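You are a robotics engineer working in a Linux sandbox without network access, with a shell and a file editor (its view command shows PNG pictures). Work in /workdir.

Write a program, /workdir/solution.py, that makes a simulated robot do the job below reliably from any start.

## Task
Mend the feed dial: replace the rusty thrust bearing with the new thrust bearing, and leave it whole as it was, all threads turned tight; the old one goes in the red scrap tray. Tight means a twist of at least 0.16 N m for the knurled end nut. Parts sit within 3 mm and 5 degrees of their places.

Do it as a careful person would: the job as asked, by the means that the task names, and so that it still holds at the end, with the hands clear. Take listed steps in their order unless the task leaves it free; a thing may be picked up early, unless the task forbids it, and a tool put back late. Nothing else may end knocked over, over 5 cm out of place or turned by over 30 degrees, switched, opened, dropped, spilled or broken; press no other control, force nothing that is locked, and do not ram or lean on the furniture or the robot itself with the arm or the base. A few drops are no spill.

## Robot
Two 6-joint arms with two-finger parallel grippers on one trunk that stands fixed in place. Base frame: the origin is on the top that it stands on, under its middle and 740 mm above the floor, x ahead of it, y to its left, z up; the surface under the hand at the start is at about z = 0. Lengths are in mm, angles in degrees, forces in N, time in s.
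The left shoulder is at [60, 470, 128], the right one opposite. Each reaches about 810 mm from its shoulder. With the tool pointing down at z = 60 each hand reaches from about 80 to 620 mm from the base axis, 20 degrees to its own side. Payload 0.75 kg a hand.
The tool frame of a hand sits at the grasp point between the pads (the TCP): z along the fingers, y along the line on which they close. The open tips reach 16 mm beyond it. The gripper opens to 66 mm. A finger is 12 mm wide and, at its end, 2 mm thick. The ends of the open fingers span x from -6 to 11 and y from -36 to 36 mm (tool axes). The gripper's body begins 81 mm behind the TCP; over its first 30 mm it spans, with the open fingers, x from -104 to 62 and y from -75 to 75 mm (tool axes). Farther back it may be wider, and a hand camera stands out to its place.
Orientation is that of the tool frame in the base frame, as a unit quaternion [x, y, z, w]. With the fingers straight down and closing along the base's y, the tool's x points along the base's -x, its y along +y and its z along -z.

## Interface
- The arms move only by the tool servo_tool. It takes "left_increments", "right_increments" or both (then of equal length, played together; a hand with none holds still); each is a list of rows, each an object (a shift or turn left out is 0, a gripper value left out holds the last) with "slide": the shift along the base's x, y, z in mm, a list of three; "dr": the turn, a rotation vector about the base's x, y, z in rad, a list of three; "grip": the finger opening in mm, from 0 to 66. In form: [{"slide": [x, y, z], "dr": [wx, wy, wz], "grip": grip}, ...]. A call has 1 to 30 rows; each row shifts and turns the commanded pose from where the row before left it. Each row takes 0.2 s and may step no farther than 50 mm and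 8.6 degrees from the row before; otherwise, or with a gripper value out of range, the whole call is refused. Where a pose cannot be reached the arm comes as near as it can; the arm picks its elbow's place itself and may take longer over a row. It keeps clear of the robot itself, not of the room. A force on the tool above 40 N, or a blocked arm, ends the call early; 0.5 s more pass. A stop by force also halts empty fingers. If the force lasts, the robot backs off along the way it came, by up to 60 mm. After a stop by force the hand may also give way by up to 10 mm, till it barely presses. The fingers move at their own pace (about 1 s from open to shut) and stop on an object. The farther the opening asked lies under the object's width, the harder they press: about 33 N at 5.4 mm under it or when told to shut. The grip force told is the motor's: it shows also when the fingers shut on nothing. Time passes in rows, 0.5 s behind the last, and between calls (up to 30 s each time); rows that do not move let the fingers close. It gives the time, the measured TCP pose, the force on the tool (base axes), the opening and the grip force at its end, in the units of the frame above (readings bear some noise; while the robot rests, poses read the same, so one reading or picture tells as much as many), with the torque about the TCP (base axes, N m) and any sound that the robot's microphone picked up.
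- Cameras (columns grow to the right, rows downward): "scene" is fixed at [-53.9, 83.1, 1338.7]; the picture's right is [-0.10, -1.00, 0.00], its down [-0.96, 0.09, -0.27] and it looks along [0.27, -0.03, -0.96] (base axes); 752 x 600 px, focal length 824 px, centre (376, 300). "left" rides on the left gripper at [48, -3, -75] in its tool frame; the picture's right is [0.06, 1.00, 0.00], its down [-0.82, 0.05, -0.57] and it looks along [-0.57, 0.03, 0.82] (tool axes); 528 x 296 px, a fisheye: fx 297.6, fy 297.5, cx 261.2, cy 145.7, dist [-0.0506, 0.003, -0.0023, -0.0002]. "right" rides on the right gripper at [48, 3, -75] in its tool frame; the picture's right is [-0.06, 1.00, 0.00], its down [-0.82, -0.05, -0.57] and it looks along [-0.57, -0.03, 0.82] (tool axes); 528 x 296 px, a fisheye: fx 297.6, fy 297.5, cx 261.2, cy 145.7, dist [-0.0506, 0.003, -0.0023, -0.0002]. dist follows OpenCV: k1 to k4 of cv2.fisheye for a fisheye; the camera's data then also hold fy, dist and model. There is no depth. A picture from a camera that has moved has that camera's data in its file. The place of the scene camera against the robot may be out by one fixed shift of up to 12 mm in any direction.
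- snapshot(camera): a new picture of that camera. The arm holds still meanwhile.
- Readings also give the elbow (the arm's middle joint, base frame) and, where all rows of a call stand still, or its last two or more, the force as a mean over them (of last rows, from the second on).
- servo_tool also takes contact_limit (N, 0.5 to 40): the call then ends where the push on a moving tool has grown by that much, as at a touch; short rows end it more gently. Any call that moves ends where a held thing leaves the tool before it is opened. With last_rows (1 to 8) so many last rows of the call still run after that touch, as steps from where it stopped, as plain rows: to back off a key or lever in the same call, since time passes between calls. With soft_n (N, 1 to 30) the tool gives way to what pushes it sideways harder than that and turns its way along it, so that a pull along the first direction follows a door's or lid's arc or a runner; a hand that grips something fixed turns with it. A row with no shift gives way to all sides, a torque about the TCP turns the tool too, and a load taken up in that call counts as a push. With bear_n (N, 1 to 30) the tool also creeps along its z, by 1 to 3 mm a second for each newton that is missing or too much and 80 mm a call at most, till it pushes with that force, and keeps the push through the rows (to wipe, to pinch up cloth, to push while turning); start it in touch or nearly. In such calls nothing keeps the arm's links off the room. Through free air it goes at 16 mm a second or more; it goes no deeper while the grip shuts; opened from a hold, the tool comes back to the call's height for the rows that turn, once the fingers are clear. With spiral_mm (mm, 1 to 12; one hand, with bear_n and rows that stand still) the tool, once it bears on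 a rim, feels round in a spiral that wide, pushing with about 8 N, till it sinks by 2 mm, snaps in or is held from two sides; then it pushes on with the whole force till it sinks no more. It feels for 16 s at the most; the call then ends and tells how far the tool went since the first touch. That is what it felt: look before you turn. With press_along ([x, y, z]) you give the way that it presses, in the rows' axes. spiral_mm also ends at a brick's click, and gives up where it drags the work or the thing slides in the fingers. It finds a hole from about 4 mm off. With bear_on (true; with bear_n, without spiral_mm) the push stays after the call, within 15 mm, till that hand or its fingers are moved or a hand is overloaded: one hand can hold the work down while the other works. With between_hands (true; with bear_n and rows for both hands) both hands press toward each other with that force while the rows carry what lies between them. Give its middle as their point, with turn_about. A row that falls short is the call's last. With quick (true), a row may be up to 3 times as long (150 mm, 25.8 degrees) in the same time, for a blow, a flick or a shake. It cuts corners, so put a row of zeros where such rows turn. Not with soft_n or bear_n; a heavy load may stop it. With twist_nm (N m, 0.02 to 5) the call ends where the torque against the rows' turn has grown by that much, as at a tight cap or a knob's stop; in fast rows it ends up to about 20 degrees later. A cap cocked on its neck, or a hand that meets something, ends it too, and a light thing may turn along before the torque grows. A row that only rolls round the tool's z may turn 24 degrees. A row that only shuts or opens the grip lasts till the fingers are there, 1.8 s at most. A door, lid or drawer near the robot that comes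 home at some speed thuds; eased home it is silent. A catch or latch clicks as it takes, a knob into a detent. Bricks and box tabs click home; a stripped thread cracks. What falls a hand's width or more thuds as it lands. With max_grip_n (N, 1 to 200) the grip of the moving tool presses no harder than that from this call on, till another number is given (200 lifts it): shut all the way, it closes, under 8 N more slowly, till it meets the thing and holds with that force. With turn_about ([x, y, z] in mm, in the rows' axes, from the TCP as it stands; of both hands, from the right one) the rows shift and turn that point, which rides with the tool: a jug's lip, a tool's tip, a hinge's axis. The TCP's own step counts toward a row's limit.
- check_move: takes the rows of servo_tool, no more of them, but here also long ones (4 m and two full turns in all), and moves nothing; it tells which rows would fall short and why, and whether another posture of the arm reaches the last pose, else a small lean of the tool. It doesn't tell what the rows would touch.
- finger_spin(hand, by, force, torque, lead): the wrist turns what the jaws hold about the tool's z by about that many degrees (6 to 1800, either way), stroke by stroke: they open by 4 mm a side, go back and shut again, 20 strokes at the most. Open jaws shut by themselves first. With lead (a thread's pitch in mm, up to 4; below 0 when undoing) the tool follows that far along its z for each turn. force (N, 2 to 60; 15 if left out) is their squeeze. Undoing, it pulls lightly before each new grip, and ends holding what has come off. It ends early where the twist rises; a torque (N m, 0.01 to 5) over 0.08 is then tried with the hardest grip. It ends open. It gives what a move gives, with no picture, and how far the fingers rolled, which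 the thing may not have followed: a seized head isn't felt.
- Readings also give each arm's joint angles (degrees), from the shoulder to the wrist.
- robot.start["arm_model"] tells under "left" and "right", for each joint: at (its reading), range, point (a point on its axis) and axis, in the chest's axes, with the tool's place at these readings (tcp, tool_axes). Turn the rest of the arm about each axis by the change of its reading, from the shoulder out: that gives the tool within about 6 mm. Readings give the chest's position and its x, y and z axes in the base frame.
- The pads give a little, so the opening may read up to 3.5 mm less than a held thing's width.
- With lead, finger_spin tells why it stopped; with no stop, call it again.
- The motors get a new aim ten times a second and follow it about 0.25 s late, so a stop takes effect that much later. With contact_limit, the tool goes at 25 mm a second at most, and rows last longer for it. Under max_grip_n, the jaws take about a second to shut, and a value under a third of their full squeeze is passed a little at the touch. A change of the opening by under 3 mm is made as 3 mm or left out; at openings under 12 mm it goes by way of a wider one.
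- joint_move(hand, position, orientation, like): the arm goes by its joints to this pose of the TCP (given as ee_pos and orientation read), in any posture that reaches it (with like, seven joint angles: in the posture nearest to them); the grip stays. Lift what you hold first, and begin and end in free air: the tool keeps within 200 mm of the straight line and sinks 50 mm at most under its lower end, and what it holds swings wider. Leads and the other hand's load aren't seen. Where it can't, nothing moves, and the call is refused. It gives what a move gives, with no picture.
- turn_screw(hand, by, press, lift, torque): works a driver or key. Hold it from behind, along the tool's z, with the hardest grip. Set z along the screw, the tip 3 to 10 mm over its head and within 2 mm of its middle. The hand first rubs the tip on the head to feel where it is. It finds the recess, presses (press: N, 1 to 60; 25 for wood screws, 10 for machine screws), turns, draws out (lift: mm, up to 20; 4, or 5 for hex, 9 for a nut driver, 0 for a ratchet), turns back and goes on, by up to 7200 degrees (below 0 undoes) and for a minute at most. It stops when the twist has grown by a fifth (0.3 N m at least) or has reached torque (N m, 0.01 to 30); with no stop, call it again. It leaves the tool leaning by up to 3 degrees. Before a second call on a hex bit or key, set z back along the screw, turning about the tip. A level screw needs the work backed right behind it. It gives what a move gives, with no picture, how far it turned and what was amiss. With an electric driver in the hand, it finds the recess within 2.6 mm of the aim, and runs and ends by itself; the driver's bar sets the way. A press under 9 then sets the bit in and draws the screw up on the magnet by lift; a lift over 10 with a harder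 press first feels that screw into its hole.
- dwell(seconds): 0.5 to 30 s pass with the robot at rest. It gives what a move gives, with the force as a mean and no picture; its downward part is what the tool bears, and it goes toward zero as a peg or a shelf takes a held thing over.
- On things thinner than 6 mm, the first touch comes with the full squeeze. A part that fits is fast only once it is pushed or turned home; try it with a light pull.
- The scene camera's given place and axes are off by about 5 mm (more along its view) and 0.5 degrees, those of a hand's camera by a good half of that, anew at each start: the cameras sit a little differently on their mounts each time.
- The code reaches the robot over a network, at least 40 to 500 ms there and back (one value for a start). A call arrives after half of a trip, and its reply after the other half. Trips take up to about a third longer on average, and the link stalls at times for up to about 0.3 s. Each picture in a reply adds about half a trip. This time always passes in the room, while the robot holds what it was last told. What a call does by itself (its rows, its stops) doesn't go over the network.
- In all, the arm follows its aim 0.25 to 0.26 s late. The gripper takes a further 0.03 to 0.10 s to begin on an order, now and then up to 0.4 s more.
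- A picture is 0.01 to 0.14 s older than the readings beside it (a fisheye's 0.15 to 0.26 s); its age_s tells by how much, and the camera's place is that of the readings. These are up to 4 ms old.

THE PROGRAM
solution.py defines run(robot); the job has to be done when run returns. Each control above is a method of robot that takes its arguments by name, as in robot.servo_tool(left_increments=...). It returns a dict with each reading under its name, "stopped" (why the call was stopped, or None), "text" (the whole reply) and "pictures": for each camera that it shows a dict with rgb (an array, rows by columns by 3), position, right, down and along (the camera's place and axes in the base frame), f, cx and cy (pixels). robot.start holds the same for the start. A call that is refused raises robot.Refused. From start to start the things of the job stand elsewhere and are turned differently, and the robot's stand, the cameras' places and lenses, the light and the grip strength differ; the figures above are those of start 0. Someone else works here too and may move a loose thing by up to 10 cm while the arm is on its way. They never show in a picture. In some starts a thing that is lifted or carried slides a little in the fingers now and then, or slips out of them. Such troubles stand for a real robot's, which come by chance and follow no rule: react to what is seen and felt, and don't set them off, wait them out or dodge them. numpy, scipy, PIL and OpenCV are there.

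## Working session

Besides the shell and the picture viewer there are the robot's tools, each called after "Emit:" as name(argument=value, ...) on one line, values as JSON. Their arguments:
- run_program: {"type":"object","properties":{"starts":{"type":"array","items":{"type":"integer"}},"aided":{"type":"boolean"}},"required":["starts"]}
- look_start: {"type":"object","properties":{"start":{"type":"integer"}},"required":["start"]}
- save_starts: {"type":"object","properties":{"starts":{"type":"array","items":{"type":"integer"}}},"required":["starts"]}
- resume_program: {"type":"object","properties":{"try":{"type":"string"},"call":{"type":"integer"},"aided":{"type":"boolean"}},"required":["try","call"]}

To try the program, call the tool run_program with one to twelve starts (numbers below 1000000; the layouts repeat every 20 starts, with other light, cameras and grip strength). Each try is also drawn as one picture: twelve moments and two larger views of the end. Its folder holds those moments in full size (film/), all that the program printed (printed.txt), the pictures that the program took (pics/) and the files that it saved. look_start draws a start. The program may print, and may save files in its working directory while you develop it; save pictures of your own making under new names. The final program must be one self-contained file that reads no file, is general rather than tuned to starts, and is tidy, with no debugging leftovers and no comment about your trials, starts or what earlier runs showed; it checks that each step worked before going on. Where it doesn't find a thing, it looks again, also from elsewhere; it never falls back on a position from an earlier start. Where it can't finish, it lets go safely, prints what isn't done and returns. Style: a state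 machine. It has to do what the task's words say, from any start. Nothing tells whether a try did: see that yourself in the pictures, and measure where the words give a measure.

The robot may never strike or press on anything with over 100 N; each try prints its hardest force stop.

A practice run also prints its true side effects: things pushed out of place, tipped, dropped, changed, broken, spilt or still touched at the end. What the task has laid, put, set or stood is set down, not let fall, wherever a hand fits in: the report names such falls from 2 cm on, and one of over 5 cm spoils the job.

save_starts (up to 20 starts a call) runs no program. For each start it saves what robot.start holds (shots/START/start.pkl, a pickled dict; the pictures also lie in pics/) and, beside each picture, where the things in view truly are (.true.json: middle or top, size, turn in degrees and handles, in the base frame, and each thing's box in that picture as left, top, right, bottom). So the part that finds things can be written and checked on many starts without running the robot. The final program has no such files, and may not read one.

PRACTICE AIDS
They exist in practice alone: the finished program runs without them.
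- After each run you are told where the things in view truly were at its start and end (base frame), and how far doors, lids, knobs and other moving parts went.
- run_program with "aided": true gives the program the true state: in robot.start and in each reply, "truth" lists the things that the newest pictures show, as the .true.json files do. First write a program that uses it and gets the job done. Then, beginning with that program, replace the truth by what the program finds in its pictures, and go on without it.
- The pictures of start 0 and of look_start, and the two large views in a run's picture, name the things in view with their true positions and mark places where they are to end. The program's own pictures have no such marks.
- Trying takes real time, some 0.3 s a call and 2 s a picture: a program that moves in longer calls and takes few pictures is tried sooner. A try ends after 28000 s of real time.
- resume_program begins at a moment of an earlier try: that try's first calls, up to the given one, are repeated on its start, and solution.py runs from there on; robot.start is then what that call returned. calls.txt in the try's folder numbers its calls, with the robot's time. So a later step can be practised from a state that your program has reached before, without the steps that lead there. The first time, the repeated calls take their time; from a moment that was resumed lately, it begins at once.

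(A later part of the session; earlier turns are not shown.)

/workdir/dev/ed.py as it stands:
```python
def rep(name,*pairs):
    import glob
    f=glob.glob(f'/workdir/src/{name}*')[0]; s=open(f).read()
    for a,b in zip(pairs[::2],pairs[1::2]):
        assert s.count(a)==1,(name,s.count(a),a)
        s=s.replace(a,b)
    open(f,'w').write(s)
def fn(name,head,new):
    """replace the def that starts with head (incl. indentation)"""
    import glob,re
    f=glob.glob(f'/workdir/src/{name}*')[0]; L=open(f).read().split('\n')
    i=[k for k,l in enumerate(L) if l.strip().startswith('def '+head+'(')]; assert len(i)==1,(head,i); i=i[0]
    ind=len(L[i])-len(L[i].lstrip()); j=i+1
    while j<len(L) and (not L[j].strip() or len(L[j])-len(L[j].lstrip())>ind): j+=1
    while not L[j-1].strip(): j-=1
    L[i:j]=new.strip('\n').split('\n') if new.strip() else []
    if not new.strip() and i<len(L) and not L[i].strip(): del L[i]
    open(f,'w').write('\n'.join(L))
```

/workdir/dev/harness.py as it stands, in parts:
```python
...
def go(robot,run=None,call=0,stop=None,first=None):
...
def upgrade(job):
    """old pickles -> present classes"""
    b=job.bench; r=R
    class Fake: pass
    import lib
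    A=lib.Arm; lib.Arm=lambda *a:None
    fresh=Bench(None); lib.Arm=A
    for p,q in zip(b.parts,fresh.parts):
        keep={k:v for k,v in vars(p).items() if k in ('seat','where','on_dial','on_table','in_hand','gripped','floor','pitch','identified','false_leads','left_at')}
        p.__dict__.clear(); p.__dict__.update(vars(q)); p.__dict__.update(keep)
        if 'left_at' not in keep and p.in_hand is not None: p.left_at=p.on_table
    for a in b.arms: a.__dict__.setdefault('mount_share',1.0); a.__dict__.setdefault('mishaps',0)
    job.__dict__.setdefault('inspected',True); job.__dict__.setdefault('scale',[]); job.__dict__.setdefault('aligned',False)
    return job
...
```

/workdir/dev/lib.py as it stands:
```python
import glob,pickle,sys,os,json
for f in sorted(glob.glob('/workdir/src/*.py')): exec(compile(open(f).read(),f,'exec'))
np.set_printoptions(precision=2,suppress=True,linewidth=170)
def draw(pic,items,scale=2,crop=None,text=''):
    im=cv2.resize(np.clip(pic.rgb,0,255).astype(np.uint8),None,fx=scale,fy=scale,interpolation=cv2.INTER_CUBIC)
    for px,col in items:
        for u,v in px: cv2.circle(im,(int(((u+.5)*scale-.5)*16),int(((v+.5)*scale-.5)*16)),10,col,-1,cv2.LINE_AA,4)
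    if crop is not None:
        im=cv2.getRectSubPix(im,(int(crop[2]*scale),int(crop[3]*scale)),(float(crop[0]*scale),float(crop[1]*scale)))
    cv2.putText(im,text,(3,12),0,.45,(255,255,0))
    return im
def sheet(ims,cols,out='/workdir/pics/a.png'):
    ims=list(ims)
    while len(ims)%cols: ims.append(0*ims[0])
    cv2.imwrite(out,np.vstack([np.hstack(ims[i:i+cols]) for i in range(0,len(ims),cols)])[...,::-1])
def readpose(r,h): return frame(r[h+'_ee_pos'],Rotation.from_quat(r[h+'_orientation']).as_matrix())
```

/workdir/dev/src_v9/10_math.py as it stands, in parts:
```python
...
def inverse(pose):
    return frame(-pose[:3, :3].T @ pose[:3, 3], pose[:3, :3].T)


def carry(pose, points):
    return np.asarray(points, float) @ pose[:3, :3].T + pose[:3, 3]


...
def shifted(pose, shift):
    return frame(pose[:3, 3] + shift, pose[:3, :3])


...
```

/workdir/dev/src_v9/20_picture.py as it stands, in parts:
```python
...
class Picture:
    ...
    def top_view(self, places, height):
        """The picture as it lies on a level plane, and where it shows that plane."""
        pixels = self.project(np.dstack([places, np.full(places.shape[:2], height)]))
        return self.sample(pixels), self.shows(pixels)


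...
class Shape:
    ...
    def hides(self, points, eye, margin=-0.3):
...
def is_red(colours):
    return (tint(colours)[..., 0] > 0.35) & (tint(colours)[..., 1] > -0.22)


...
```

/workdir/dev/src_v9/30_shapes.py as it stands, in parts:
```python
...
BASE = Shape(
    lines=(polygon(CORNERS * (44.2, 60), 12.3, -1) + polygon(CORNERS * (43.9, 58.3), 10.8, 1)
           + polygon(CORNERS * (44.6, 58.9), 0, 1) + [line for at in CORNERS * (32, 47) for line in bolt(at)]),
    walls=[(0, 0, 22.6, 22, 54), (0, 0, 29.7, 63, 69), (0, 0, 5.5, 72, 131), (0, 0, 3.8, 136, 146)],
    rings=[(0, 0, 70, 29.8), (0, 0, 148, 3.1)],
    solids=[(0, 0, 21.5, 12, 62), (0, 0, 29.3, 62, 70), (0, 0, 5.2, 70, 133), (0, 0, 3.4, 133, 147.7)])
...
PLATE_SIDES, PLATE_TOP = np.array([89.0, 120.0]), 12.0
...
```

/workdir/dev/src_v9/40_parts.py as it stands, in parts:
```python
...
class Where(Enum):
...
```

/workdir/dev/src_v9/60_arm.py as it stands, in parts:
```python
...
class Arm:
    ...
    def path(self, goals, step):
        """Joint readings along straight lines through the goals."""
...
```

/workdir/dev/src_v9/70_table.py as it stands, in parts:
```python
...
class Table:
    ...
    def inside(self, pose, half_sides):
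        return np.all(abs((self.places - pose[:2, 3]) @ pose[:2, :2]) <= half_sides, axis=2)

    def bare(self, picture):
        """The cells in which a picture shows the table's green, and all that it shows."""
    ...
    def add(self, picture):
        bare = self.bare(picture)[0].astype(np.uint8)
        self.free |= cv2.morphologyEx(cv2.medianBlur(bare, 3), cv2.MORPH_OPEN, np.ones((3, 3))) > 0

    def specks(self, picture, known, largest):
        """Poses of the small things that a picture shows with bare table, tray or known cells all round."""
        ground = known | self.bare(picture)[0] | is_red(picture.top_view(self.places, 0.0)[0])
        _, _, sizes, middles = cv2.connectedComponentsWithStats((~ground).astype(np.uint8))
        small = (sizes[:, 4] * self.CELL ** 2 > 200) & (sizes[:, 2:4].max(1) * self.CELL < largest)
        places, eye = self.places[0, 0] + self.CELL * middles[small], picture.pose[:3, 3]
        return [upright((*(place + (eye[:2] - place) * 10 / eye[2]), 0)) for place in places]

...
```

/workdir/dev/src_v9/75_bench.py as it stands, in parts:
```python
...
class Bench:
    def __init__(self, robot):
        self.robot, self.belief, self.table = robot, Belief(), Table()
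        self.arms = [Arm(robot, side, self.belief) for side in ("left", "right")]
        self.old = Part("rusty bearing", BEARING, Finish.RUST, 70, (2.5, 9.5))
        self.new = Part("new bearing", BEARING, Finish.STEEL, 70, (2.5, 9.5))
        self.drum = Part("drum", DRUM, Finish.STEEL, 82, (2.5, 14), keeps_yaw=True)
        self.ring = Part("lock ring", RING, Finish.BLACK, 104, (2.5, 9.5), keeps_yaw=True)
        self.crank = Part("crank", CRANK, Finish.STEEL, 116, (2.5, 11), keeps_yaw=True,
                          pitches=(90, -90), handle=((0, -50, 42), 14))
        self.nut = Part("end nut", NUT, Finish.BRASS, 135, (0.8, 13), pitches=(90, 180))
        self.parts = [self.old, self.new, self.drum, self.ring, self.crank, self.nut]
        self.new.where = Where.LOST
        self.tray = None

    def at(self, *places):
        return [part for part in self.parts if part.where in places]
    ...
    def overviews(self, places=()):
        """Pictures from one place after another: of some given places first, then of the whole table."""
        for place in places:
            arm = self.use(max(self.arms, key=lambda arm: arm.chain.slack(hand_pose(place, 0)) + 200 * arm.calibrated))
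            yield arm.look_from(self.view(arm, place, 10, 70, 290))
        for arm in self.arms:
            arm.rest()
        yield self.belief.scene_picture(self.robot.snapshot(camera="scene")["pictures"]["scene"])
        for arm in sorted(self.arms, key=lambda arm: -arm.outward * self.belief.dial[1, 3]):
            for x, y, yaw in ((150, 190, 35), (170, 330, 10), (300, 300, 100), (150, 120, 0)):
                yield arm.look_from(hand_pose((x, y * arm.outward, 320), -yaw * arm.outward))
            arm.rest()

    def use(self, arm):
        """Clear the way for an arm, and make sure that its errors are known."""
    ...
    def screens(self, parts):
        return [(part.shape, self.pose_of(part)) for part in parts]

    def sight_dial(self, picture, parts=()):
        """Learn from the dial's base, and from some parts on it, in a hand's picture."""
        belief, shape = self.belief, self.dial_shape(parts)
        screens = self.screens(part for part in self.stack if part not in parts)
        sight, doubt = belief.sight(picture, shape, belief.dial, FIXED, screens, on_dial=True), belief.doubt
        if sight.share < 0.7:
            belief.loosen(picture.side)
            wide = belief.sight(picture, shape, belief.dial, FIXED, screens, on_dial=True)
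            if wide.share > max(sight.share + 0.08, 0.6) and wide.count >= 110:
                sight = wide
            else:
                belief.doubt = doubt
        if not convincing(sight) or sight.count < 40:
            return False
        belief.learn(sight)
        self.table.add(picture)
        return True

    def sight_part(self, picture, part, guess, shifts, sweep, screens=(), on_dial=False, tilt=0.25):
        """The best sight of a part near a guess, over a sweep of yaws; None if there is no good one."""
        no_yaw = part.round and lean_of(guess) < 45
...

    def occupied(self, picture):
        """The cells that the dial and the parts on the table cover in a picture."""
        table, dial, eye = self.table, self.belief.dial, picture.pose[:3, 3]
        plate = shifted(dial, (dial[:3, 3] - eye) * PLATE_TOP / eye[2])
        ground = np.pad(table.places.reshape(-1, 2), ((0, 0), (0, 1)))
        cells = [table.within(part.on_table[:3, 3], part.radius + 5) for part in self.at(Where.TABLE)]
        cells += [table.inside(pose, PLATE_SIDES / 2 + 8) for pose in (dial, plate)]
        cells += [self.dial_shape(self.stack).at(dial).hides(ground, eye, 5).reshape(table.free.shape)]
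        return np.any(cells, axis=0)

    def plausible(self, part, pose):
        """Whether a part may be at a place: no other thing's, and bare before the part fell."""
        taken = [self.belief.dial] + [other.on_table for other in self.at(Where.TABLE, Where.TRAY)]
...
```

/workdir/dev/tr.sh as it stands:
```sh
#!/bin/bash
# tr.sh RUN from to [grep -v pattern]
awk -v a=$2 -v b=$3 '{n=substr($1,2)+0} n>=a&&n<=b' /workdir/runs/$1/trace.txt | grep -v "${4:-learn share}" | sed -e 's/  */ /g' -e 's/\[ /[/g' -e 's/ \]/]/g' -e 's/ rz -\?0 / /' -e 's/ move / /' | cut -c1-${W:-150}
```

```bash
cd /workdir && python - <<'E'
import sys; sys.path.insert(0,'dev')
from ed import *
fn('75','occupied','''
    def occupied(self, picture):
        """The cells that the dial and the parts on the table cover in a picture."""
        table, dial, eye = self.table, self.belief.dial, picture.pose[:3, 3]
        plate = shifted(dial, (dial[:3, 3] - eye) * PLATE_TOP / eye[2])
        ground = np.pad(table.places.reshape(-1, 2), ((0, 0), (0, 1)))
        cells = [table.inside(pose, PLATE_SIDES / 2 + 8) for pose in (dial, plate)]
        for shape, pose in [(BASE, dial)] + self.screens(self.at(Where.SPINDLE, Where.TABLE)):
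            into = inverse(pose)
            cells.append(shape.hides(carry(into, ground), carry(into, eye), 5).reshape(table.free.shape))
        return np.any(cells, axis=0)
''')
rep('70','''        ground = known | self.bare(picture)[0] | is_red(picture.top_view(self.places, 0.0)[0])
        _, _, sizes, middles = cv2.connectedComponentsWithStats((~ground).astype(np.uint8))
        small = (sizes[:, 4] * self.CELL ** 2 > 200) & (sizes[:, 2:4].max(1) * self.CELL < largest)
''','''        ground = known | self.bare(picture)[0] | is_red(picture.top_view(self.places, 0.0)[0])
        things = cv2.medianBlur((~ground).astype(np.uint8), 3)
        _, _, sizes, middles = cv2.connectedComponentsWithStats(things)
        small = (sizes[:, 4] * self.CELL ** 2 > 150) & (sizes[:, 2:4].max(1) * self.CELL < largest)
''')
rep('75','''        for arm in sorted(self.arms, key=lambda arm: -arm.outward * self.belief.dial[1, 3]):
''','''        for arm in sorted(self.arms, key=lambda arm: -arm.outward * self.belief.dial[1, 3]):
            if self.dial_found:
                self.use(arm)
''','''        self.tray = None

    def at(''','''        self.tray, self.dial_found = None, False

    def at(''','''        self.table.add(picture)
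        return True

    def find_on_spindle''','''        self.table.add(picture)
        self.dial_found = True
        return True

    def find_on_spindle''')
E
sed -i "s/job.__dict__.setdefault('inspected',True);/b.__dict__.setdefault('dial_found',True); job.__dict__.setdefault('inspected',True);/" dev/harness.py
time python dev/t65.py
```

```text
040_start129 125 end nut ([553.0, -1871.0, -726.0], 9.0, 90) right true inf [(308, [118.0, 57.0])]
040_start306 178 crank ([368.0, -86.0, 143.0], -106.0, 0) right true inf [(236, [421.0, 39.0]), (695, [725.0, 402.0])]
040_start306 181 crank ([368.0, -86.0, 143.0], -106.0, 0) scene true inf [(134, [472.0, -5.0]), (259, [489.0, 34.0]), (357, [206.0, 113.0])]
042_start302 178 crank ([386.0, -468.0, 14.0], 43.0, 90) right true inf [(253, [425.0, 0.0]), (309, [411.0, 62.0]), (704, [702.0, 368.0])]
042_start302 181 crank ([386.0, -468.0, 14.0], 43.0, 90) scene true inf [(309, [461.0, -434.0]), (316, [413.0, 68.0])]
042_start302 184 crank ([386.0, -468.0, 14.0], 43.0, 90) right true 283 [(237, [352.0, -7.0]), (288, [453.0, 28.0]), (299, [410.0, 51.0])]
042_start302 190 crank ([386.0, -468.0, 14.0], 43.0, 90) right true inf [(309, [412.0, 62.0]), (359, [329.0, 114.0]), (394, [387.0, 150.0])]
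042_start302 193 crank ([386.0, -468.0, 14.0], 43.0, 90) right true inf [(240, [350.0, -4.0]), (286, [453.0, 26.0])]
042_start304 319 rusty bearing ([106.0, -55.0, 17.0], -111.0, 90) right true inf [(228, [359.0, 93.0])]
042_start307 193 crank ([191.0, -390.0, 14.0], 59.0, 90) right true inf [(377, [322.0, 150.0])]
042_start307 199 crank ([191.0, -390.0, 14.0], 59.0, 90) right true inf [(380, [322.0, 152.0])]
042_start307 202 crank ([191.0, -390.0, 14.0], 59.0, 90) right true inf []
042_start307 205 crank ([191.0, -390.0, 14.0], 59.0, 90) right true inf [(307, [268.0, 79.0]), (377, [324.0, 149.0]), (463, [286.0, 236.0])]
042_start310 166 end nut ([62.0, 21.0, 14.0], 143.0, 90) right true inf []
042_start310 172 end nut ([62.0, 21.0, 14.0], 143.0, 90) right true inf []
042_start310 285 crank ([222.0, -129.0, 14.0], 53.0, 90) right true inf [(396, [421.0, 214.0]), (472, [400.0, 301.0])]
042_start311 171 crank ([333.0, -209.0, 14.0], 1.0, 90) right true inf [(318, [376.0, 90.0]), (381, [402.0, 151.0]), (702, [703.0, 377.0])]
042_start315 142 end nut ([-2318.0, -321.0, -727.0], -105.0, 45) left true inf [(249, [415.0, 173.0])]
042_start315 145 end nut ([-2318.0, -321.0, -727.0], -105.0, 45) scene true inf []
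042_start315 148 end nut ([-2318.0, -321.0, -727.0], -105.0, 45) left true inf [(246, [412.0, 172.0])]
042_start315 151 end nut ([-2318.0, -321.0, -727.0], -105.0, 45) left true inf [(247, [411.0, 175.0])]
042_start315 154 end nut ([-2318.0, -321.0, -727.0], -105.0, 45) left true inf []
042_start315 157 end nut ([-2318.0, -321.0, -727.0], -105.0, 45) left true inf [(238, [409.0, 161.0])]
042_start319 140 end nut ([224.0, -234.0, 9.0], -118.0, 180) right true inf []
042_start319 185 crank ([320.0, -147.0, 14.0], -80.0, 90) right true inf []
48 with true 24 false 68 false first 18
real	1m9.061s
user	2m6.220s
sys	0m5.907s
```

```bash
cd /workdir && cp dev/src_v9/70_table.py src/ && (time python dev/t65.py) 2>&1 | awk '!/true inf/' && python - <<'E'
import sys; sys.path.insert(0,'dev')
from ed import *
rep('70','''        ground = known | self.bare(picture)[0] | is_red(picture.top_view(self.places, 0.0)[0])
''','''        red = is_red(picture.top_view(self.places, 0.0)[0])
        tray = cv2.dilate(cv2.erode(red.astype(np.uint8), np.ones((5, 5))), np.ones((7, 7))) > 0
        ground = known | self.bare(picture)[0] | red | tray
''')
E
python dev/t65.py | awk '!/true inf/'
```

```text
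042_start304 319 rusty bearing ([106.0, -55.0, 17.0], -111.0, 90) right true 173 [(143, [280.0, 52.0]), (229, [359.0, 95.0])]
48 with true 25 false 51 false first 14

real	1m6.883s
user	2m5.579s
sys	0m4.864s
48 with true 25 false 29 false first 8
```

```bash
cd /workdir && cat > solution.py <<'E'
import sys; sys.path.insert(0,'/workdir/dev')
import harness
CASES={274.8:('042_start302',165),324.9:('042_start307',180),615.3:('042_start304',315),629.0:('042_start311',313)}
def run(robot):
    k=min(CASES,key=lambda c:abs(c-robot.start['clock']))
    harness.go(robot,*CASES[k])
E
ls runs/042_start302/job_0165.pkl runs/042_start307/job_0180.pkl runs/042_start304/job_0315.pkl runs/042_start311/job_0313.pkl
```

```text
runs/042_start302/job_0165.pkl
runs/042_start304/job_0315.pkl
runs/042_start307/job_0180.pkl
runs/042_start311/job_0313.pkl
```

Emit:
resume_program(try="042_start304", call=315, aided=true)

```text
start 304: the program ran to its end; ended at 1877 s after 767 calls; force stops 0; side effects: dial drum was dropped, not set down; dial crank was dropped, not set down; dial ring was dropped, not set down; dial bearing old was dropped, not set down; picture: runs/043_start304/film.png
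truly, at the start (base frame, mm): new thrust bearing middle [109.0, 45.0, 6.0], turned 63.0 degrees; graduated drum middle [320.0, -80.0, 93.0], turned -90.0 degrees; black lock ring middle [320.0, -80.0, 110.0], turned -90.0 degrees; ball crank middle [320.0, -86.0, 143.0], turned -90.0 degrees; knurled end nut middle [320.0, -80.0, 144.0], turned -90.0 degrees; red scrap tray top [341.0, 100.0, 4.0], turned 80.0 degrees; red scrap tray middle [341.0, 100.0, 13.0], turned -100.0 degrees; blue twist drill middle [250.0, 341.0, 30.0], turned -90.0 degrees; feed dial leaflet middle [598.0, -126.0, 133.0], turned -89.0 degrees; bronze reducing sleeve middle [388.0, 341.0, 30.0], turned -90.0 degrees; red bar stop middle [259.0, 397.0, 30.0], turned -90.0 degrees; bronze reducing sleeve middle [388.0, 397.0, 30.0], turned -90.0 degrees
truly, at the end (base frame, mm): graduated drum middle [320.0, -80.0, 93.0], turned -92.0 degrees; black lock ring middle [320.0, -80.0, 110.0], turned 134.0 degrees; ball crank middle [320.0, -86.0, 143.0], turned -90.0 degrees; knurled end nut middle [320.0, -80.0, 144.0], turned 49.0 degrees; rusty thrust bearing middle [339.0, 98.0, 10.0], turned -106.0 degrees; red scrap tray top [341.0, 100.0, 4.0], turned 80.0 degrees; red bar stop middle [259.0, 397.0, 30.0], turned -90.0 degrees; blue twist drill middle [250.0, 341.0, 30.0], turned -90.0 degrees; tooling board middle [305.0, 425.0, 15.0], turned -90.0 degrees; bronze reducing sleeve middle [388.0, 453.0, 30.0], turned -90.0 degrees; bronze reducing sleeve middle [388.0, 397.0, 30.0], turned -90.0 degrees; bronze reducing sleeve middle [388.0, 341.0, 30.0], turned -90.0 degrees
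IDENTIFY: the rusty bearing is not seen from close by
IDENTIFY: the rusty bearing is not seen from close by
IDENTIFY: the rusty bearing is not seen from close by
The feed dial has its new bearing, the nut is tight, and the old bearing is in the tray.
calls 1082 clock 1877.2 cpu 220
```

```bash
cd /workdir && grep -E "====|DROP|leads|close |!!!!" runs/043_start304/trace.txt | cut -c1-190 | head -60
```

```text
#315 ==== SEARCH rusty bearing t 615.3
#319    leads rusty bearing [(197, [99.0, -51.0])] ([106.0, -55.0, 17.0], -111.0, 90)
#322    leads rusty bearing [(175, [99.0, -52.0]), (237, [273.0, -195.0]), (240, [231.0, -207.0])] ([106.0, -55.0, 17.0], -111.0, 90)
#325    leads rusty bearing [(175, [99.0, -51.0]), (241, [230.0, -208.0])] ([106.0, -55.0, 17.0], -111.0, 90)
#328    leads rusty bearing [] ([106.0, -55.0, 17.0], -111.0, 90)
#331    leads rusty bearing [(183, [97.0, -50.0]), (230, [361.0, 92.0]), (237, [276.0, -195.0])] ([106.0, -55.0, 17.0], -111.0, 90)
#334    leads rusty bearing [(242, [232.0, -208.0])] ([106.0, -55.0, 17.0], -111.0, 90)
#348    leads rusty bearing [(174, [101.0, -56.0]), (235, [319.0, -172.0]), (235, [360.0, 102.0])] ([106.0, -55.0, 17.0], -111.0, 90)
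#351    leads rusty bearing [(165, [387.0, 136.0]), (177, [100.0, -63.0]), (233, [312.0, -173.0])] ([106.0, -55.0, 17.0], -111.0, 90)
#354    leads rusty bearing [(189, [90.0, -69.0]), (236, [364.0, 100.0])] ([106.0, -55.0, 17.0], -111.0, 90)
#357    leads rusty bearing [(231, [360.0, 97.0]), (250, [230.0, -217.0])] ([106.0, -55.0, 17.0], -111.0, 90)
#359 ==== IDENTIFY rusty bearing t 689.3
#362    close rusty bearing True TRAY pitch 90 [368.79 146.24  21.  ] 77 ([106.0, -55.0, 17.0], -111.0, 90)
#365    close rusty bearing False TRAY pitch 90 [368.79 146.24  21.  ] 77 ([106.0, -55.0, 17.0], -111.0, 90)
#368    close rusty bearing False TRAY pitch 90 [368.79 146.24  21.  ] 77 ([106.0, -55.0, 17.0], -111.0, 90)
#371    close rusty bearing True TABLE pitch 90 [378.75 138.91  17.  ] -13 ([106.0, -55.0, 17.0], -111.0, 90)
#371 !!!! Setback('the rusty bearing is not seen from close by')
#371 ==== RECOVER rusty bearing t 729.2
#381 ==== SEARCH rusty bearing t 747.7
#395    leads rusty bearing [(201, [100.0, -50.0])] ([106.0, -55.0, 17.0], -111.0, 90)
#398    leads rusty bearing [(173, [101.0, -52.0]), (185, [363.0, 50.0]), (239, [277.0, -197.0])] ([106.0, -55.0, 17.0], -111.0, 90)
#401    leads rusty bearing [(171, [101.0, -48.0]), (184, [103.0, -48.0]), (241, [234.0, -207.0])] ([106.0, -55.0, 17.0], -111.0, 90)
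#404    leads rusty bearing [] ([106.0, -55.0, 17.0], -111.0, 90)
#407    leads rusty bearing [(147, [359.0, 43.0]), (160, [93.0, -41.0]), (231, [365.0, 91.0])] ([106.0, -55.0, 17.0], -111.0, 90)
#407 ==== IDENTIFY rusty bearing t 789.3
#412    close rusty bearing False TRAY pitch 0 [358.63  43.06   4.  ] -13 ([106.0, -55.0, 17.0], -111.0, 90)
#415    close rusty bearing False TRAY pitch 0 [358.63  43.06   4.  ] -13 ([106.0, -55.0, 17.0], -111.0, 90)
#418    close rusty bearing False TRAY pitch 0 [358.63  43.06   4.  ] -13 ([106.0, -55.0, 17.0], -111.0, 90)
#421    close rusty bearing False TRAY pitch 0 [358.63  43.06   4.  ] -13 ([106.0, -55.0, 17.0], -111.0, 90)
#421 !!!! Setback('the rusty bearing is not seen from close by')
#421 ==== RECOVER rusty bearing t 831.6
#431 ==== SEARCH rusty bearing t 850.4
#445    leads rusty bearing [(192, [99.0, -50.0])] ([106.0, -55.0, 17.0], -111.0, 90)
#448    leads rusty bearing [(173, [101.0, -52.0]), (239, [277.0, -196.0]), (241, [233.0, -207.0])] ([106.0, -55.0, 17.0], -111.0, 90)
#451    leads rusty bearing [(172, [101.0, -48.0]), (235, [272.0, -194.0]), (241, [233.0, -207.0])] ([106.0, -55.0, 17.0], -111.0, 90)
#454    leads rusty bearing [] ([106.0, -55.0, 17.0], -111.0, 90)
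#457    leads rusty bearing [(135, [361.0, 72.0]), (149, [92.0, -41.0]), (225, [362.0, 84.0])] ([106.0, -55.0, 17.0], -111.0, 90)
#457 ==== IDENTIFY rusty bearing t 892.4
#462    close rusty bearing False TRAY pitch 0 [360.91  71.74   4.  ] -13 ([106.0, -55.0, 17.0], -111.0, 90)
#465    close rusty bearing False TRAY pitch 0 [360.91  71.74   4.  ] -13 ([106.0, -55.0, 17.0], -111.0, 90)
#468    close rusty bearing False TRAY pitch 0 [360.91  71.74   4.  ] -13 ([106.0, -55.0, 17.0], -111.0, 90)
#471    close rusty bearing False TRAY pitch 0 [360.91  71.74   4.  ] -13 ([106.0, -55.0, 17.0], -111.0, 90)
#471 !!!! Setback('the rusty bearing is not seen from close by')
#471 ==== RECOVER rusty bearing t 935.8
#481 ==== SEARCH rusty bearing t 954.8
#495    leads rusty bearing [(193, [99.0, -50.0])] ([106.0, -55.0, 17.0], -111.0, 90)
#498    leads rusty bearing [(173, [101.0, -51.0]), (239, [277.0, -197.0]), (241, [233.0, -207.0])] ([106.0, -55.0, 17.0], -111.0, 90)
#501    leads rusty bearing [(172, [101.0, -48.0]), (205, [100.0, -47.0]), (236, [273.0, -195.0])] ([106.0, -55.0, 17.0], -111.0, 90)
#504    leads rusty bearing [] ([106.0, -55.0, 17.0], -111.0, 90)
#507    leads rusty bearing [(139, [92.0, -42.0]), (179, [104.0, -48.0]), (196, [281.0, 116.0])] ([106.0, -55.0, 17.0], -111.0, 90)
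#507 ==== IDENTIFY rusty bearing t 997.0
#510    close rusty bearing True TABLE pitch 90 [104.29 -52.64  17.  ] 160 ([106.0, -55.0, 17.0], -111.0, 90)
#513    close rusty bearing True TABLE pitch 90 [105.38 -53.78  17.  ] 159 ([106.0, -55.0, 17.0], -111.0, 90)
#513 ==== PICK_UP rusty bearing t 1013.5
#532 ==== PARK rusty bearing t 1045.3
#541 ==== IDENTIFY rusty bearing t 1062.7
#546    close rusty bearing True TABLE pitch 90 [196.52 108.81  17.  ] -20 ([208.0, 102.0, 17.0], -110.0, 90)
#549    close rusty bearing True TABLE pitch 90 [196.22 108.28  17.  ] -20 ([208.0, 102.0, 17.0], -110.0, 90)
#549 ==== PICK_UP rusty bearing t 1084.4
#568 ==== PARK rusty bearing t 1117.5
```

Emit:
resume_program(try="042_start302", call=165, aided=true)

```text
start 302: the program ran to its end; ended at 3166 s after 668 calls; force stops 0; side effects: none; picture: runs/044_start302/film.png
truly, at the start (base frame, mm): new thrust bearing middle [170.0, -88.0, 6.0], turned -46.0 degrees; graduated drum middle [370.0, -130.0, 93.0], turned -90.0 degrees; black lock ring middle [370.0, -130.0, 110.0], turned -90.0 degrees; ball crank middle [370.0, -136.0, 143.0], turned -90.0 degrees; knurled end nut middle [370.0, -130.0, 144.0], turned -90.0 degrees; rusty thrust bearing middle [370.0, -130.0, 76.0], turned -90.0 degrees; red scrap tray top [388.0, 58.0, 4.0], turned 96.0 degrees; yellow center drill middle [311.0, 459.0, 30.0], turned -90.0 degrees; green countersink middle [309.0, 403.0, 30.0], turned -90.0 degrees; red bar stop middle [309.0, 347.0, 30.0], turned -90.0 degrees; bronze reducing sleeve middle [438.0, 459.0, 30.0], turned -90.0 degrees; bronze reducing sleeve middle [438.0, 403.0, 30.0], turned -90.0 degrees; tooling board middle [355.0, 375.0, 15.0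], turned -90.0 degrees; blue twist drill middle [300.0, 291.0, 30.0], turned -90.0 degrees; bronze reducing sleeve middle [438.0, 347.0, 30.0], turned -90.0 degrees; bronze reducing sleeve middle [438.0, 291.0, 30.0], turned -90.0 degrees
truly, at the end (base frame, mm): new thrust bearing middle [170.0, -88.0, 6.0], turned -46.0 degrees; graduated drum middle [370.0, -130.0, 93.0], turned -90.0 degrees; black lock ring middle [370.0, -130.0, 110.0], turned -90.0 degrees; ball crank middle [386.0, -468.0, 14.0], turned 43.0 degrees; knurled end nut middle [273.0, -224.0, 9.0], turned 74.0 degrees; red scrap tray top [388.0, 58.0, 4.0], turned 96.0 degrees; green countersink middle [309.0, 403.0, 30.0], turned -90.0 degrees; yellow center drill middle [311.0, 459.0, 30.0], turned -90.0 degrees; red bar stop middle [309.0, 347.0, 30.0], turned -90.0 degrees; blue twist drill middle [300.0, 291.0, 30.0], turned -90.0 degrees; tooling board middle [355.0, 375.0, 15.0], turned -90.0 degrees; bronze reducing sleeve middle [438.0, 403.0, 30.0], turned -90.0 degrees; bronze reducing sleeve middle [438.0, 459.0, 30.0], turned -90.0 degrees; bronze reducing sleeve middle [438.0, 347.0, 30.0], turned -90.0 degrees; bronze reducing sleeve middle [438.0, 291.0, 30.0], turned -90.0 degrees
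IDENTIFY: the crank is not seen from close by
IDENTIFY: the crank is not seen from close by
IDENTIFY: the crank is not seen from close by
IDENTIFY: the crank is not seen from close by
IDENTIFY: the crank is not seen from close by
IDENTIFY: the crank is not seen from close by
IDENTIFY: the crank is not seen from close by
IDENTIFY: the crank is not seen from close by
IDENTIFY: the crank is not seen from close by
IDENTIFY: the crank is not seen from close by
Not done: the new bearing is not on the spindle; the crank is not on the spindle; the end nut is not on the spindle; the rusty bearing is not in the tray; the nut is not known to be tight
calls 833 clock 3165.9 cpu 1829
```

Emit:
resume_program(try="042_start311", call=313, aided=true)

```text
start 311: the program ran to its end; ended at 2858 s after 1000 calls; force stops 0; side effects: dial ring was dropped, not set down; dial bearing old was dropped, not set down; dial crank was dropped, not set down; dial drum was dropped, not set down; picture: runs/045_start311/film.png
truly, at the start (base frame, mm): new thrust bearing middle [238.0, -48.0, 6.0], turned -35.0 degrees; graduated drum middle [370.0, -80.0, 93.0], turned -90.0 degrees; black lock ring middle [370.0, -80.0, 110.0], turned -90.0 degrees; ball crank middle [370.0, -86.0, 143.0], turned -90.0 degrees; knurled end nut middle [370.0, -80.0, 144.0], turned -90.0 degrees; red scrap tray top [387.0, 164.0, 4.0], turned 69.0 degrees; red scrap tray middle [387.0, 164.0, 13.0], turned -111.0 degrees; feed dial leaflet middle [603.0, -181.0, 133.0], turned -84.0 degrees; blue twist drill middle [300.0, 341.0, 30.0], turned -90.0 degrees; bronze reducing sleeve middle [438.0, 341.0, 30.0], turned -90.0 degrees; red bar stop middle [309.0, 397.0, 30.0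], turned -90.0 degrees
truly, at the end (base frame, mm): new thrust bearing middle [370.0, -80.0, 76.0], turned -93.0 degrees; graduated drum middle [370.0, -80.0, 93.0], turned -91.0 degrees; black lock ring middle [370.0, -80.0, 110.0], turned -84.0 degrees; ball crank middle [370.0, -86.0, 143.0], turned -90.0 degrees; knurled end nut middle [370.0, -80.0, 144.0], turned 4.0 degrees; rusty thrust bearing middle [386.0, 164.0, 10.0], turned -77.0 degrees; red scrap tray top [387.0, 164.0, 4.0], turned 69.0 degrees; green countersink middle [309.0, 453.0, 30.0], turned -90.0 degrees; red bar stop middle [309.0, 397.0, 30.0], turned -90.0 degrees; yellow center drill middle [310.0, 509.0, 30.0], turned -90.0 degrees; blue twist drill middle [300.0, 341.0, 30.0], turned -90.0 degrees; tooling board middle [355.0, 425.0, 15.0], turned -90.0 degrees; bronze reducing sleeve middle [438.0, 397.0, 30.0], turned -90.0 degrees; bronze reducing sleeve middle [438.0, 341.0, 30.0], turned -90.0 degrees; red scrap tray middle [387.0, 164.0, 13.0], turned -111.0 degrees
IDENTIFY: the rusty bearing is not seen from close by
IDENTIFY: the rusty bearing is not seen from close by
IDENTIFY: the rusty bearing is not seen from close by
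IDENTIFY: the rusty bearing is not seen from close by
IDENTIFY: the rusty bearing is not seen from close by
IDENTIFY: the rusty bearing is not seen from close by
IDENTIFY: the crank is not seen from close by
IDENTIFY: the crank is not seen from close by
The feed dial has its new bearing, the nut is tight, and the old bearing is in the tray.
calls 1313 clock 2857.9 cpu 773
```

```bash
cd /workdir && grep -E "==== ID|leads|close |loosen" runs/044_start302/trace.txt | sed 's/(\[386.0, -468.0, 14.0\], 43.0, 90)//' | cut -c1-130 | awk '/close/{c++; if(c%4!=1)next} {print}' | head -75; echo; grep -E "==== (ID|PI|PA)|close " runs/045_start311/trace.txt | cut -c1-150 | head -90
```

```text
#178    leads crank [(708, [705.0, 371.0])] 
#181    leads crank [] 
#184    leads crank [(285, [404.0, -425.0]), (712, [721.0, 365.0])] 
#187    leads crank [(285, [400.0, -426.0])] 
#190    leads crank [(395, [394.0, 151.0])] 
#193    leads crank [] 
#201    loosen left sight_dial
#207    leads crank [] 
#210    leads crank [] 
#213    leads crank [(273, [392.0, -415.0]), (276, [426.0, -411.0])] 
#216    leads crank [] 
#218 ==== IDENTIFY crank t 427.1
#221    close crank False TABLE pitch 0 [ 391.78 -414.68    0.  ] -0 
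#230 !!!! Setback('the crank is not seen from close by')
#252    leads crank [(312, [412.0, 64.0]), (709, [704.0, 372.0])] 
#255    leads crank [(317, [413.0, 70.0])] 
#258    leads crank [(434, [403.0, -425.0]), (728, [728.0, 380.0])] 
#261    leads crank [(436, [400.0, -427.0])] 
#264    leads crank [(397, [406.0, 151.0])] 
#267    leads crank [] 
#272    leads crank [] 
#275    leads crank [] 
#278    leads crank [(423, [391.0, -414.0])] 
#281    leads crank [] 
#283 ==== IDENTIFY crank t 715.5
#295    close crank False TABLE pitch 0 [411.61  64.38   4.  ] -0 
#316    loosen right sight_dial
#319    leads crank [(711, [706.0, 373.0])] 
#322    leads crank [(467, [413.0, 70.0])] 
#325    leads crank [(436, [404.0, -426.0]), (722, [725.0, 374.0])] 
#328    leads crank [(437, [401.0, -428.0])] 
#331    leads crank [] 
#334    leads crank [] 
#339    leads crank [] 
#342    leads crank [] 
#345    leads crank [(422, [389.0, -414.0]), (471, [412.0, 74.0])] 
#348    leads crank [] 
#350 ==== IDENTIFY crank t 1007.9
#359    close crank False TABLE pitch 0 [ 389.39 -414.13    0.  ] -0 
#381    loosen right sight_dial
#384    leads crank [(462, [412.0, 64.0]), (708, [705.0, 371.0])] 
#387    leads crank [(467, [413.0, 70.0])] 
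#390    leads crank [(584, [402.0, -425.0]), (723, [725.0, 375.0])] 
#393    leads crank [(190, [377.0, -147.0]), (587, [401.0, -428.0])] 
#396    leads crank [] 
#399    leads crank [] 
#404    leads crank [] 
#407    leads crank [] 
#410    leads crank [(277, [426.0, -411.0]), (573, [390.0, -415.0])] 
#413    leads crank [] 
#415 ==== IDENTIFY crank t 1291.5
#421    close crank False TABLE pitch 90 [ 347.42 -145.74   26.8 ] 179 
#445    loosen right sight_dial
#448    leads crank [(710, [706.0, 372.0])] 
#451    leads crank [(467, [413.0, 70.0])] 
#454    leads crank [(586, [403.0, -427.0]), (720, [723.0, 373.0])] 
#457    leads crank [(323, [375.0, -148.0]), (586, [399.0, -427.0])] 
#460    leads crank [(390, [385.0, 146.0])] 
#463    leads crank [] 
#468    leads crank [] 
#471    leads crank [] 
#474    leads crank [(471, [412.0, 74.0]), (572, [390.0, -414.0])] 
#477    leads crank [] 
#479 ==== IDENTIFY crank t 1564.4
#482    close crank True TABLE pitch 90 [ 345.98 -146.34   26.8 ] 180 
#491 !!!! Setback('the crank is not seen from close by')
#509    loosen right sight_dial
#512    leads crank [(710, [706.0, 372.0])] 
#515    leads crank [(467, [413.0, 70.0])] 
#518    leads crank [(388, [425.0, 140.0]), (586, [403.0, -426.0]), (720, [725.0, 373.0])] 
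#521    leads crank [(587, [401.0, -428.0])] 
#524    leads crank [(394, [405.0, 149.0])] 
#527    leads crank [] 
#532    leads crank [] 
#535    leads crank [] 

#326 ==== IDENTIFY rusty bearing t 648.1
#329    close rusty bearing True TABLE pitch 90 [204.1 -26.4  17. ] -82 None
#332    close rusty bearing True TABLE pitch 90 [200.84 -35.05  17.  ] 65 None
#335    close rusty bearing True TABLE pitch 90 [204.93 -28.5   17.  ] -54 None
#338    close rusty bearing True TABLE pitch 0 [208.31 -28.56   0.  ] -54 None
#338 !!!! Setback('the rusty bearing is not seen from close by')
#401 ==== IDENTIFY rusty bearing t 803.2
#404    close rusty bearing False TRAY pitch 0 [417.29 164.17   4.  ] -54 None
#407    close rusty bearing True TRAY pitch 90 [411.44 158.6   21.  ] 128 None
#410    close rusty bearing True TRAY pitch 90 [408.87 151.27  21.  ] 154 None
#413    close rusty bearing False TRAY pitch 90 [408.87 151.27  21.  ] 154 None
#413 !!!! Setback('the rusty bearing is not seen from close by')
#468 ==== IDENTIFY rusty bearing t 946.3
#471    close rusty bearing False TABLE pitch 0 [264.89 332.46   0.  ] 154 None
#474    close rusty bearing False TABLE pitch 0 [264.89 332.46   0.  ] 154 None
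#477    close rusty bearing False TABLE pitch 0 [264.89 332.46   0.  ] 154 None
#480    close rusty bearing True TABLE pitch 90 [273.26 325.51  17.  ] 86 None
#480 !!!! Setback('the rusty bearing is not seen from close by')
#531 ==== IDENTIFY rusty bearing t 1079.5
#534    close rusty bearing True TABLE pitch 90 [427.14 215.02  17.  ] -112 None
#537    close rusty bearing False TABLE pitch 90 [427.14 215.02  17.  ] -112 None
#540    close rusty bearing False TABLE pitch 90 [427.14 215.02  17.  ] -112 None
#543    close rusty bearing False TABLE pitch 90 [427.14 215.02  17.  ] -112 None
#543 !!!! Setback('the rusty bearing is not seen from close by')
#598 ==== IDENTIFY rusty bearing t 1225.9
#601    close rusty bearing False TABLE pitch 0 [392.19  82.46   0.  ] -0 None
#604    close rusty bearing False TABLE pitch 0 [392.19  82.46   0.  ] -0 None
#607    close rusty bearing False TABLE pitch 0 [392.19  82.46   0.  ] -0 None
#610    close rusty bearing True TABLE pitch 90 [402.34 109.99  17.  ] -21 None
#610 !!!! Setback('the rusty bearing is not seen from close by')
#667 ==== IDENTIFY rusty bearing t 1372.5
#670    close rusty bearing False TABLE pitch 0 [ 358.31 -180.2     0.  ] -0 None
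#673    close rusty bearing False TABLE pitch 0 [ 358.31 -180.2     0.  ] -0 None
#676    close rusty bearing True TABLE pitch 90 [ 365.82 -199.23   17.  ] -6 None
#679    close rusty bearing False TABLE pitch 90 [ 365.82 -199.23   17.  ] -6 None
#679 !!!! Setback('the rusty bearing is not seen from close by')
#732 ==== IDENTIFY rusty bearing t 1510.6
#735    close rusty bearing True TABLE pitch 0 [208.8  -23.52   0.  ] -6 None
#738    close rusty bearing True TABLE pitch 0 [209.81 -25.18   0.  ] -6 None
#738 ==== PICK_UP rusty bearing t 1527.3
#768 ==== PICK_UP new bearing t 1572.6
#822 ==== PICK_UP drum t 1644.1
#911 ==== PICK_UP lock ring t 1779.6
#927 ==== PARK lock ring t 1802.3
#938 ==== IDENTIFY lock ring t 1820.3
#942    close lock ring True TABLE pitch 0 [230.01 -95.55   0.  ] -70 ([234.0, -99.0, 6.0], -154.0, 180)
#945    close lock ring True TABLE pitch 0 [229.35 -95.26   0.  ] -70 ([234.0, -99.0, 6.0], -154.0, 180)
#945 ==== PICK_UP lock ring t 1839.2
#986 ==== PICK_UP crank t 1897.8
#999 ==== PARK crank t 1921.2
#1010 ==== IDENTIFY crank t 1944.2
#1014    close crank False TABLE pitch 90 [ 352.82 -256.14   14.8 ] -60 ([410.0, -261.0, 14.0], -151.0, 90)
#1017    close crank False TABLE pitch 90 [ 352.82 -256.14   14.8 ] -60 ([410.0, -261.0, 14.0], -151.0, 90)
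#1020    close crank False TABLE pitch 90 [ 352.82 -256.14   14.8 ] -60 ([410.0, -261.0, 14.0], -151.0, 90)
#1023    close crank False TABLE pitch 90 [ 352.82 -256.14   14.8 ] -60 ([410.0, -261.0, 14.0], -151.0, 90)
#1023 !!!! Setback('the crank is not seen from close by')
#1045 ==== IDENTIFY crank t 2155.9
#1048    close crank True TABLE pitch 90 [ 397.51 -231.62   14.8 ] -62 ([410.0, -261.0, 14.0], -151.0, 90)
#1051    close crank True TABLE pitch 90 [ 397.05 -231.59   14.8 ] -62 ([410.0, -261.0, 14.0], -151.0, 90)
#1051 ==== PICK_UP crank t 2199.2
#1066 ==== PARK crank t 2250.8
#1076 ==== IDENTIFY crank t 2269.9
#1080    close crank False TABLE pitch 0 [ 350.67 -255.89    0.  ] 45 ([333.0, -220.0, 27.0], -45.0, 0)
#1083    close crank False TABLE pitch 0 [ 350.67 -255.89    0.  ] 45 ([333.0, -220.0, 27.0], -45.0, 0)
#1086    close crank False TABLE pitch 0 [ 350.67 -255.89    0.  ] 45 ([333.0, -220.0, 27.0], -45.0, 0)
#1089    close crank False TABLE pitch 0 [ 350.67 -255.89    0.  ] 45 ([333.0, -220.0, 27.0], -45.0, 0)
#1089 !!!! Setback('the crank is not seen from close by')
#1111 ==== IDENTIFY crank t 2480.8
#1114    close crank True TABLE pitch 0 [ 323.03 -212.98    0.  ] 45 ([333.0, -220.0, 27.0], -45.0, 0)
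#1117    close crank True TABLE pitch 0 [ 322.75 -213.17    0.  ] 45 ([333.0, -220.0, 27.0], -45.0, 0)
#1117 ==== PICK_UP crank t 2524.2
#1162 ==== PICK_UP end nut t 2610.4
```

```bash
cd /workdir && cat dev/t30.py; cat dev/lib.py | head -60; head -5 runs/044_start302/calls.txt; ls runs/044_start302/pics | head -4
```

```text
import sys; sys.path.insert(0,'/workdir/dev')
from harness import *
run=sys.argv[1]
ims=[]
for c in map(int,sys.argv[2:]):
    d=data(run,c); im=np.ascontiguousarray(d['rgb']); cv2.putText(im,str(c),(3,14),0,.5,(255,255,0)); 
    if im.shape[0]!=296: im=cv2.resize(im,(528,296))
    ims.append(im)
sheet(ims,3)
import glob,pickle,sys,os,json
for f in sorted(glob.glob('/workdir/src/*.py')): exec(compile(open(f).read(),f,'exec'))
np.set_printoptions(precision=2,suppress=True,linewidth=170)
def draw(pic,items,scale=2,crop=None,text=''):
    im=cv2.resize(np.clip(pic.rgb,0,255).astype(np.uint8),None,fx=scale,fy=scale,interpolation=cv2.INTER_CUBIC)
    for px,col in items:
        for u,v in px: cv2.circle(im,(int(((u+.5)*scale-.5)*16),int(((v+.5)*scale-.5)*16)),10,col,-1,cv2.LINE_AA,4)
    if crop is not None:
        im=cv2.getRectSubPix(im,(int(crop[2]*scale),int(crop[3]*scale)),(float(crop[0]*scale),float(crop[1]*scale)))
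    cv2.putText(im,text,(3,12),0,.45,(255,255,0))
    return im
def sheet(ims,cols,out='/workdir/pics/a.png'):
    ims=list(ims)
    while len(ims)%cols: ims.append(0*ims[0])
    cv2.imwrite(out,np.vstack([np.hstack(ims[i:i+cols]) for i in range(0,len(ims),cols)])[...,::-1])
def readpose(r,h): return frame(r[h+'_ee_pos'],Rotation.from_quat(r[h+'_orientation']).as_matrix())
1 4.1 s servo_tool
2 5.0 s servo_tool
3 7.7 s servo_tool
4 8.7 s servo_tool
5 9.0 s snapshot
202_right.json
202_right.png
206_right.json
206_right.png
```

```bash
cd /workdir && python dev/t30.py 044_start302 221 224 227 230 353 356; cp pics/a.png pics/b.png;  python dev/t30.py 045_start311 329 332 335 338 1014 1017 1080 1083 1086; python - <<'E'
import cv2,numpy as np
cv2.imwrite('/workdir/pics/c.png',np.vstack([cv2.imread('/workdir/pics/b.png'),cv2.imread('/workdir/pics/a.png')]))
E
W=190 dev/tr.sh 045_start311 999 1010
```

```text
#999 r pick_up 3 [2.8 2.2 42.1] -> [368.2 -195.5 44.5] yaw -89 lean 0.6 F [0.2, 0.2, -9.7] tw 0.01 w 14.1 
#999 ==== PARK crank t 1921.2
#1001 r travel 34 [4. -98.5 158.9] rz 208 -> [377.6 -284.3 209.3] yaw 120 lean 4.6 F [12.2, 7.8, 1.5] tw -0.01 w 14.1 
#1002 r travel 7 [-6.9 -5.3 -138.3] rz 1 -> [368.2 -292.5 80.9] yaw 120 lean 0.2 F [0.9, 1.2, 1.9] tw -0.01 w 14.1 
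#1003 load crank in hand [-39.5 0. 4.73] tilt [57.3 -0.05] at [348.43 -258.26 75.85] yaw -60.1 true ([406.0, -263.0, 66.0], -148.0, 54)
#1004 r set_down 4 [3.6 2.7 -36.3] -> [372.6 -290.3 44.6] yaw 120 lean 0.3 F [1.1, 0.2, 2.0] tw 0.06 w 14.1 
#1005 r creep 2 [-0. 0.1 -8.1] -> [374.6 -290.8 39.3] yaw 120 lean 0.5 F [1.5, -0.7, 6.7] tw 0.02 w 14.1 
#1006 r creep 3 [-0.9 0.3 -8.1] -> [374.9 -291.6 31.1] yaw 120 lean 0.4 F [3.1, 0.0, 7.0] tw 0.05 w 14.4 
#1007 r creep 3 [-1.8 1.3 -8.1] -> [372.5 -290.4 22.9] yaw 120 lean 0.1 F [3.5, 0.7, 6.5] tw 0.05 w 14.1 
#1008 r creep 1 [-0. 0. -3.5] -> [372.4 -290.5 19.3] yaw 120 lean 0.0 F [3.0, 0.4, 5.7] tw 0.10 w 14.4 
#1009 r grip release 1 [0 0 0] -> [371.1 -288.8 18.8] yaw 121 lean 0.0 F [2.2, 0.8, 4.9] tw 0.01 w 25.2 
#1010 r set_down 5 [3.1 1.2 55.9] -> [368.9 -289.8 62.1] yaw 121 lean 0.2 F [0.2, -0.1, -6.1] tw 0.01 w 25.2 
#1010 ==== IDENTIFY crank t 1944.2
```

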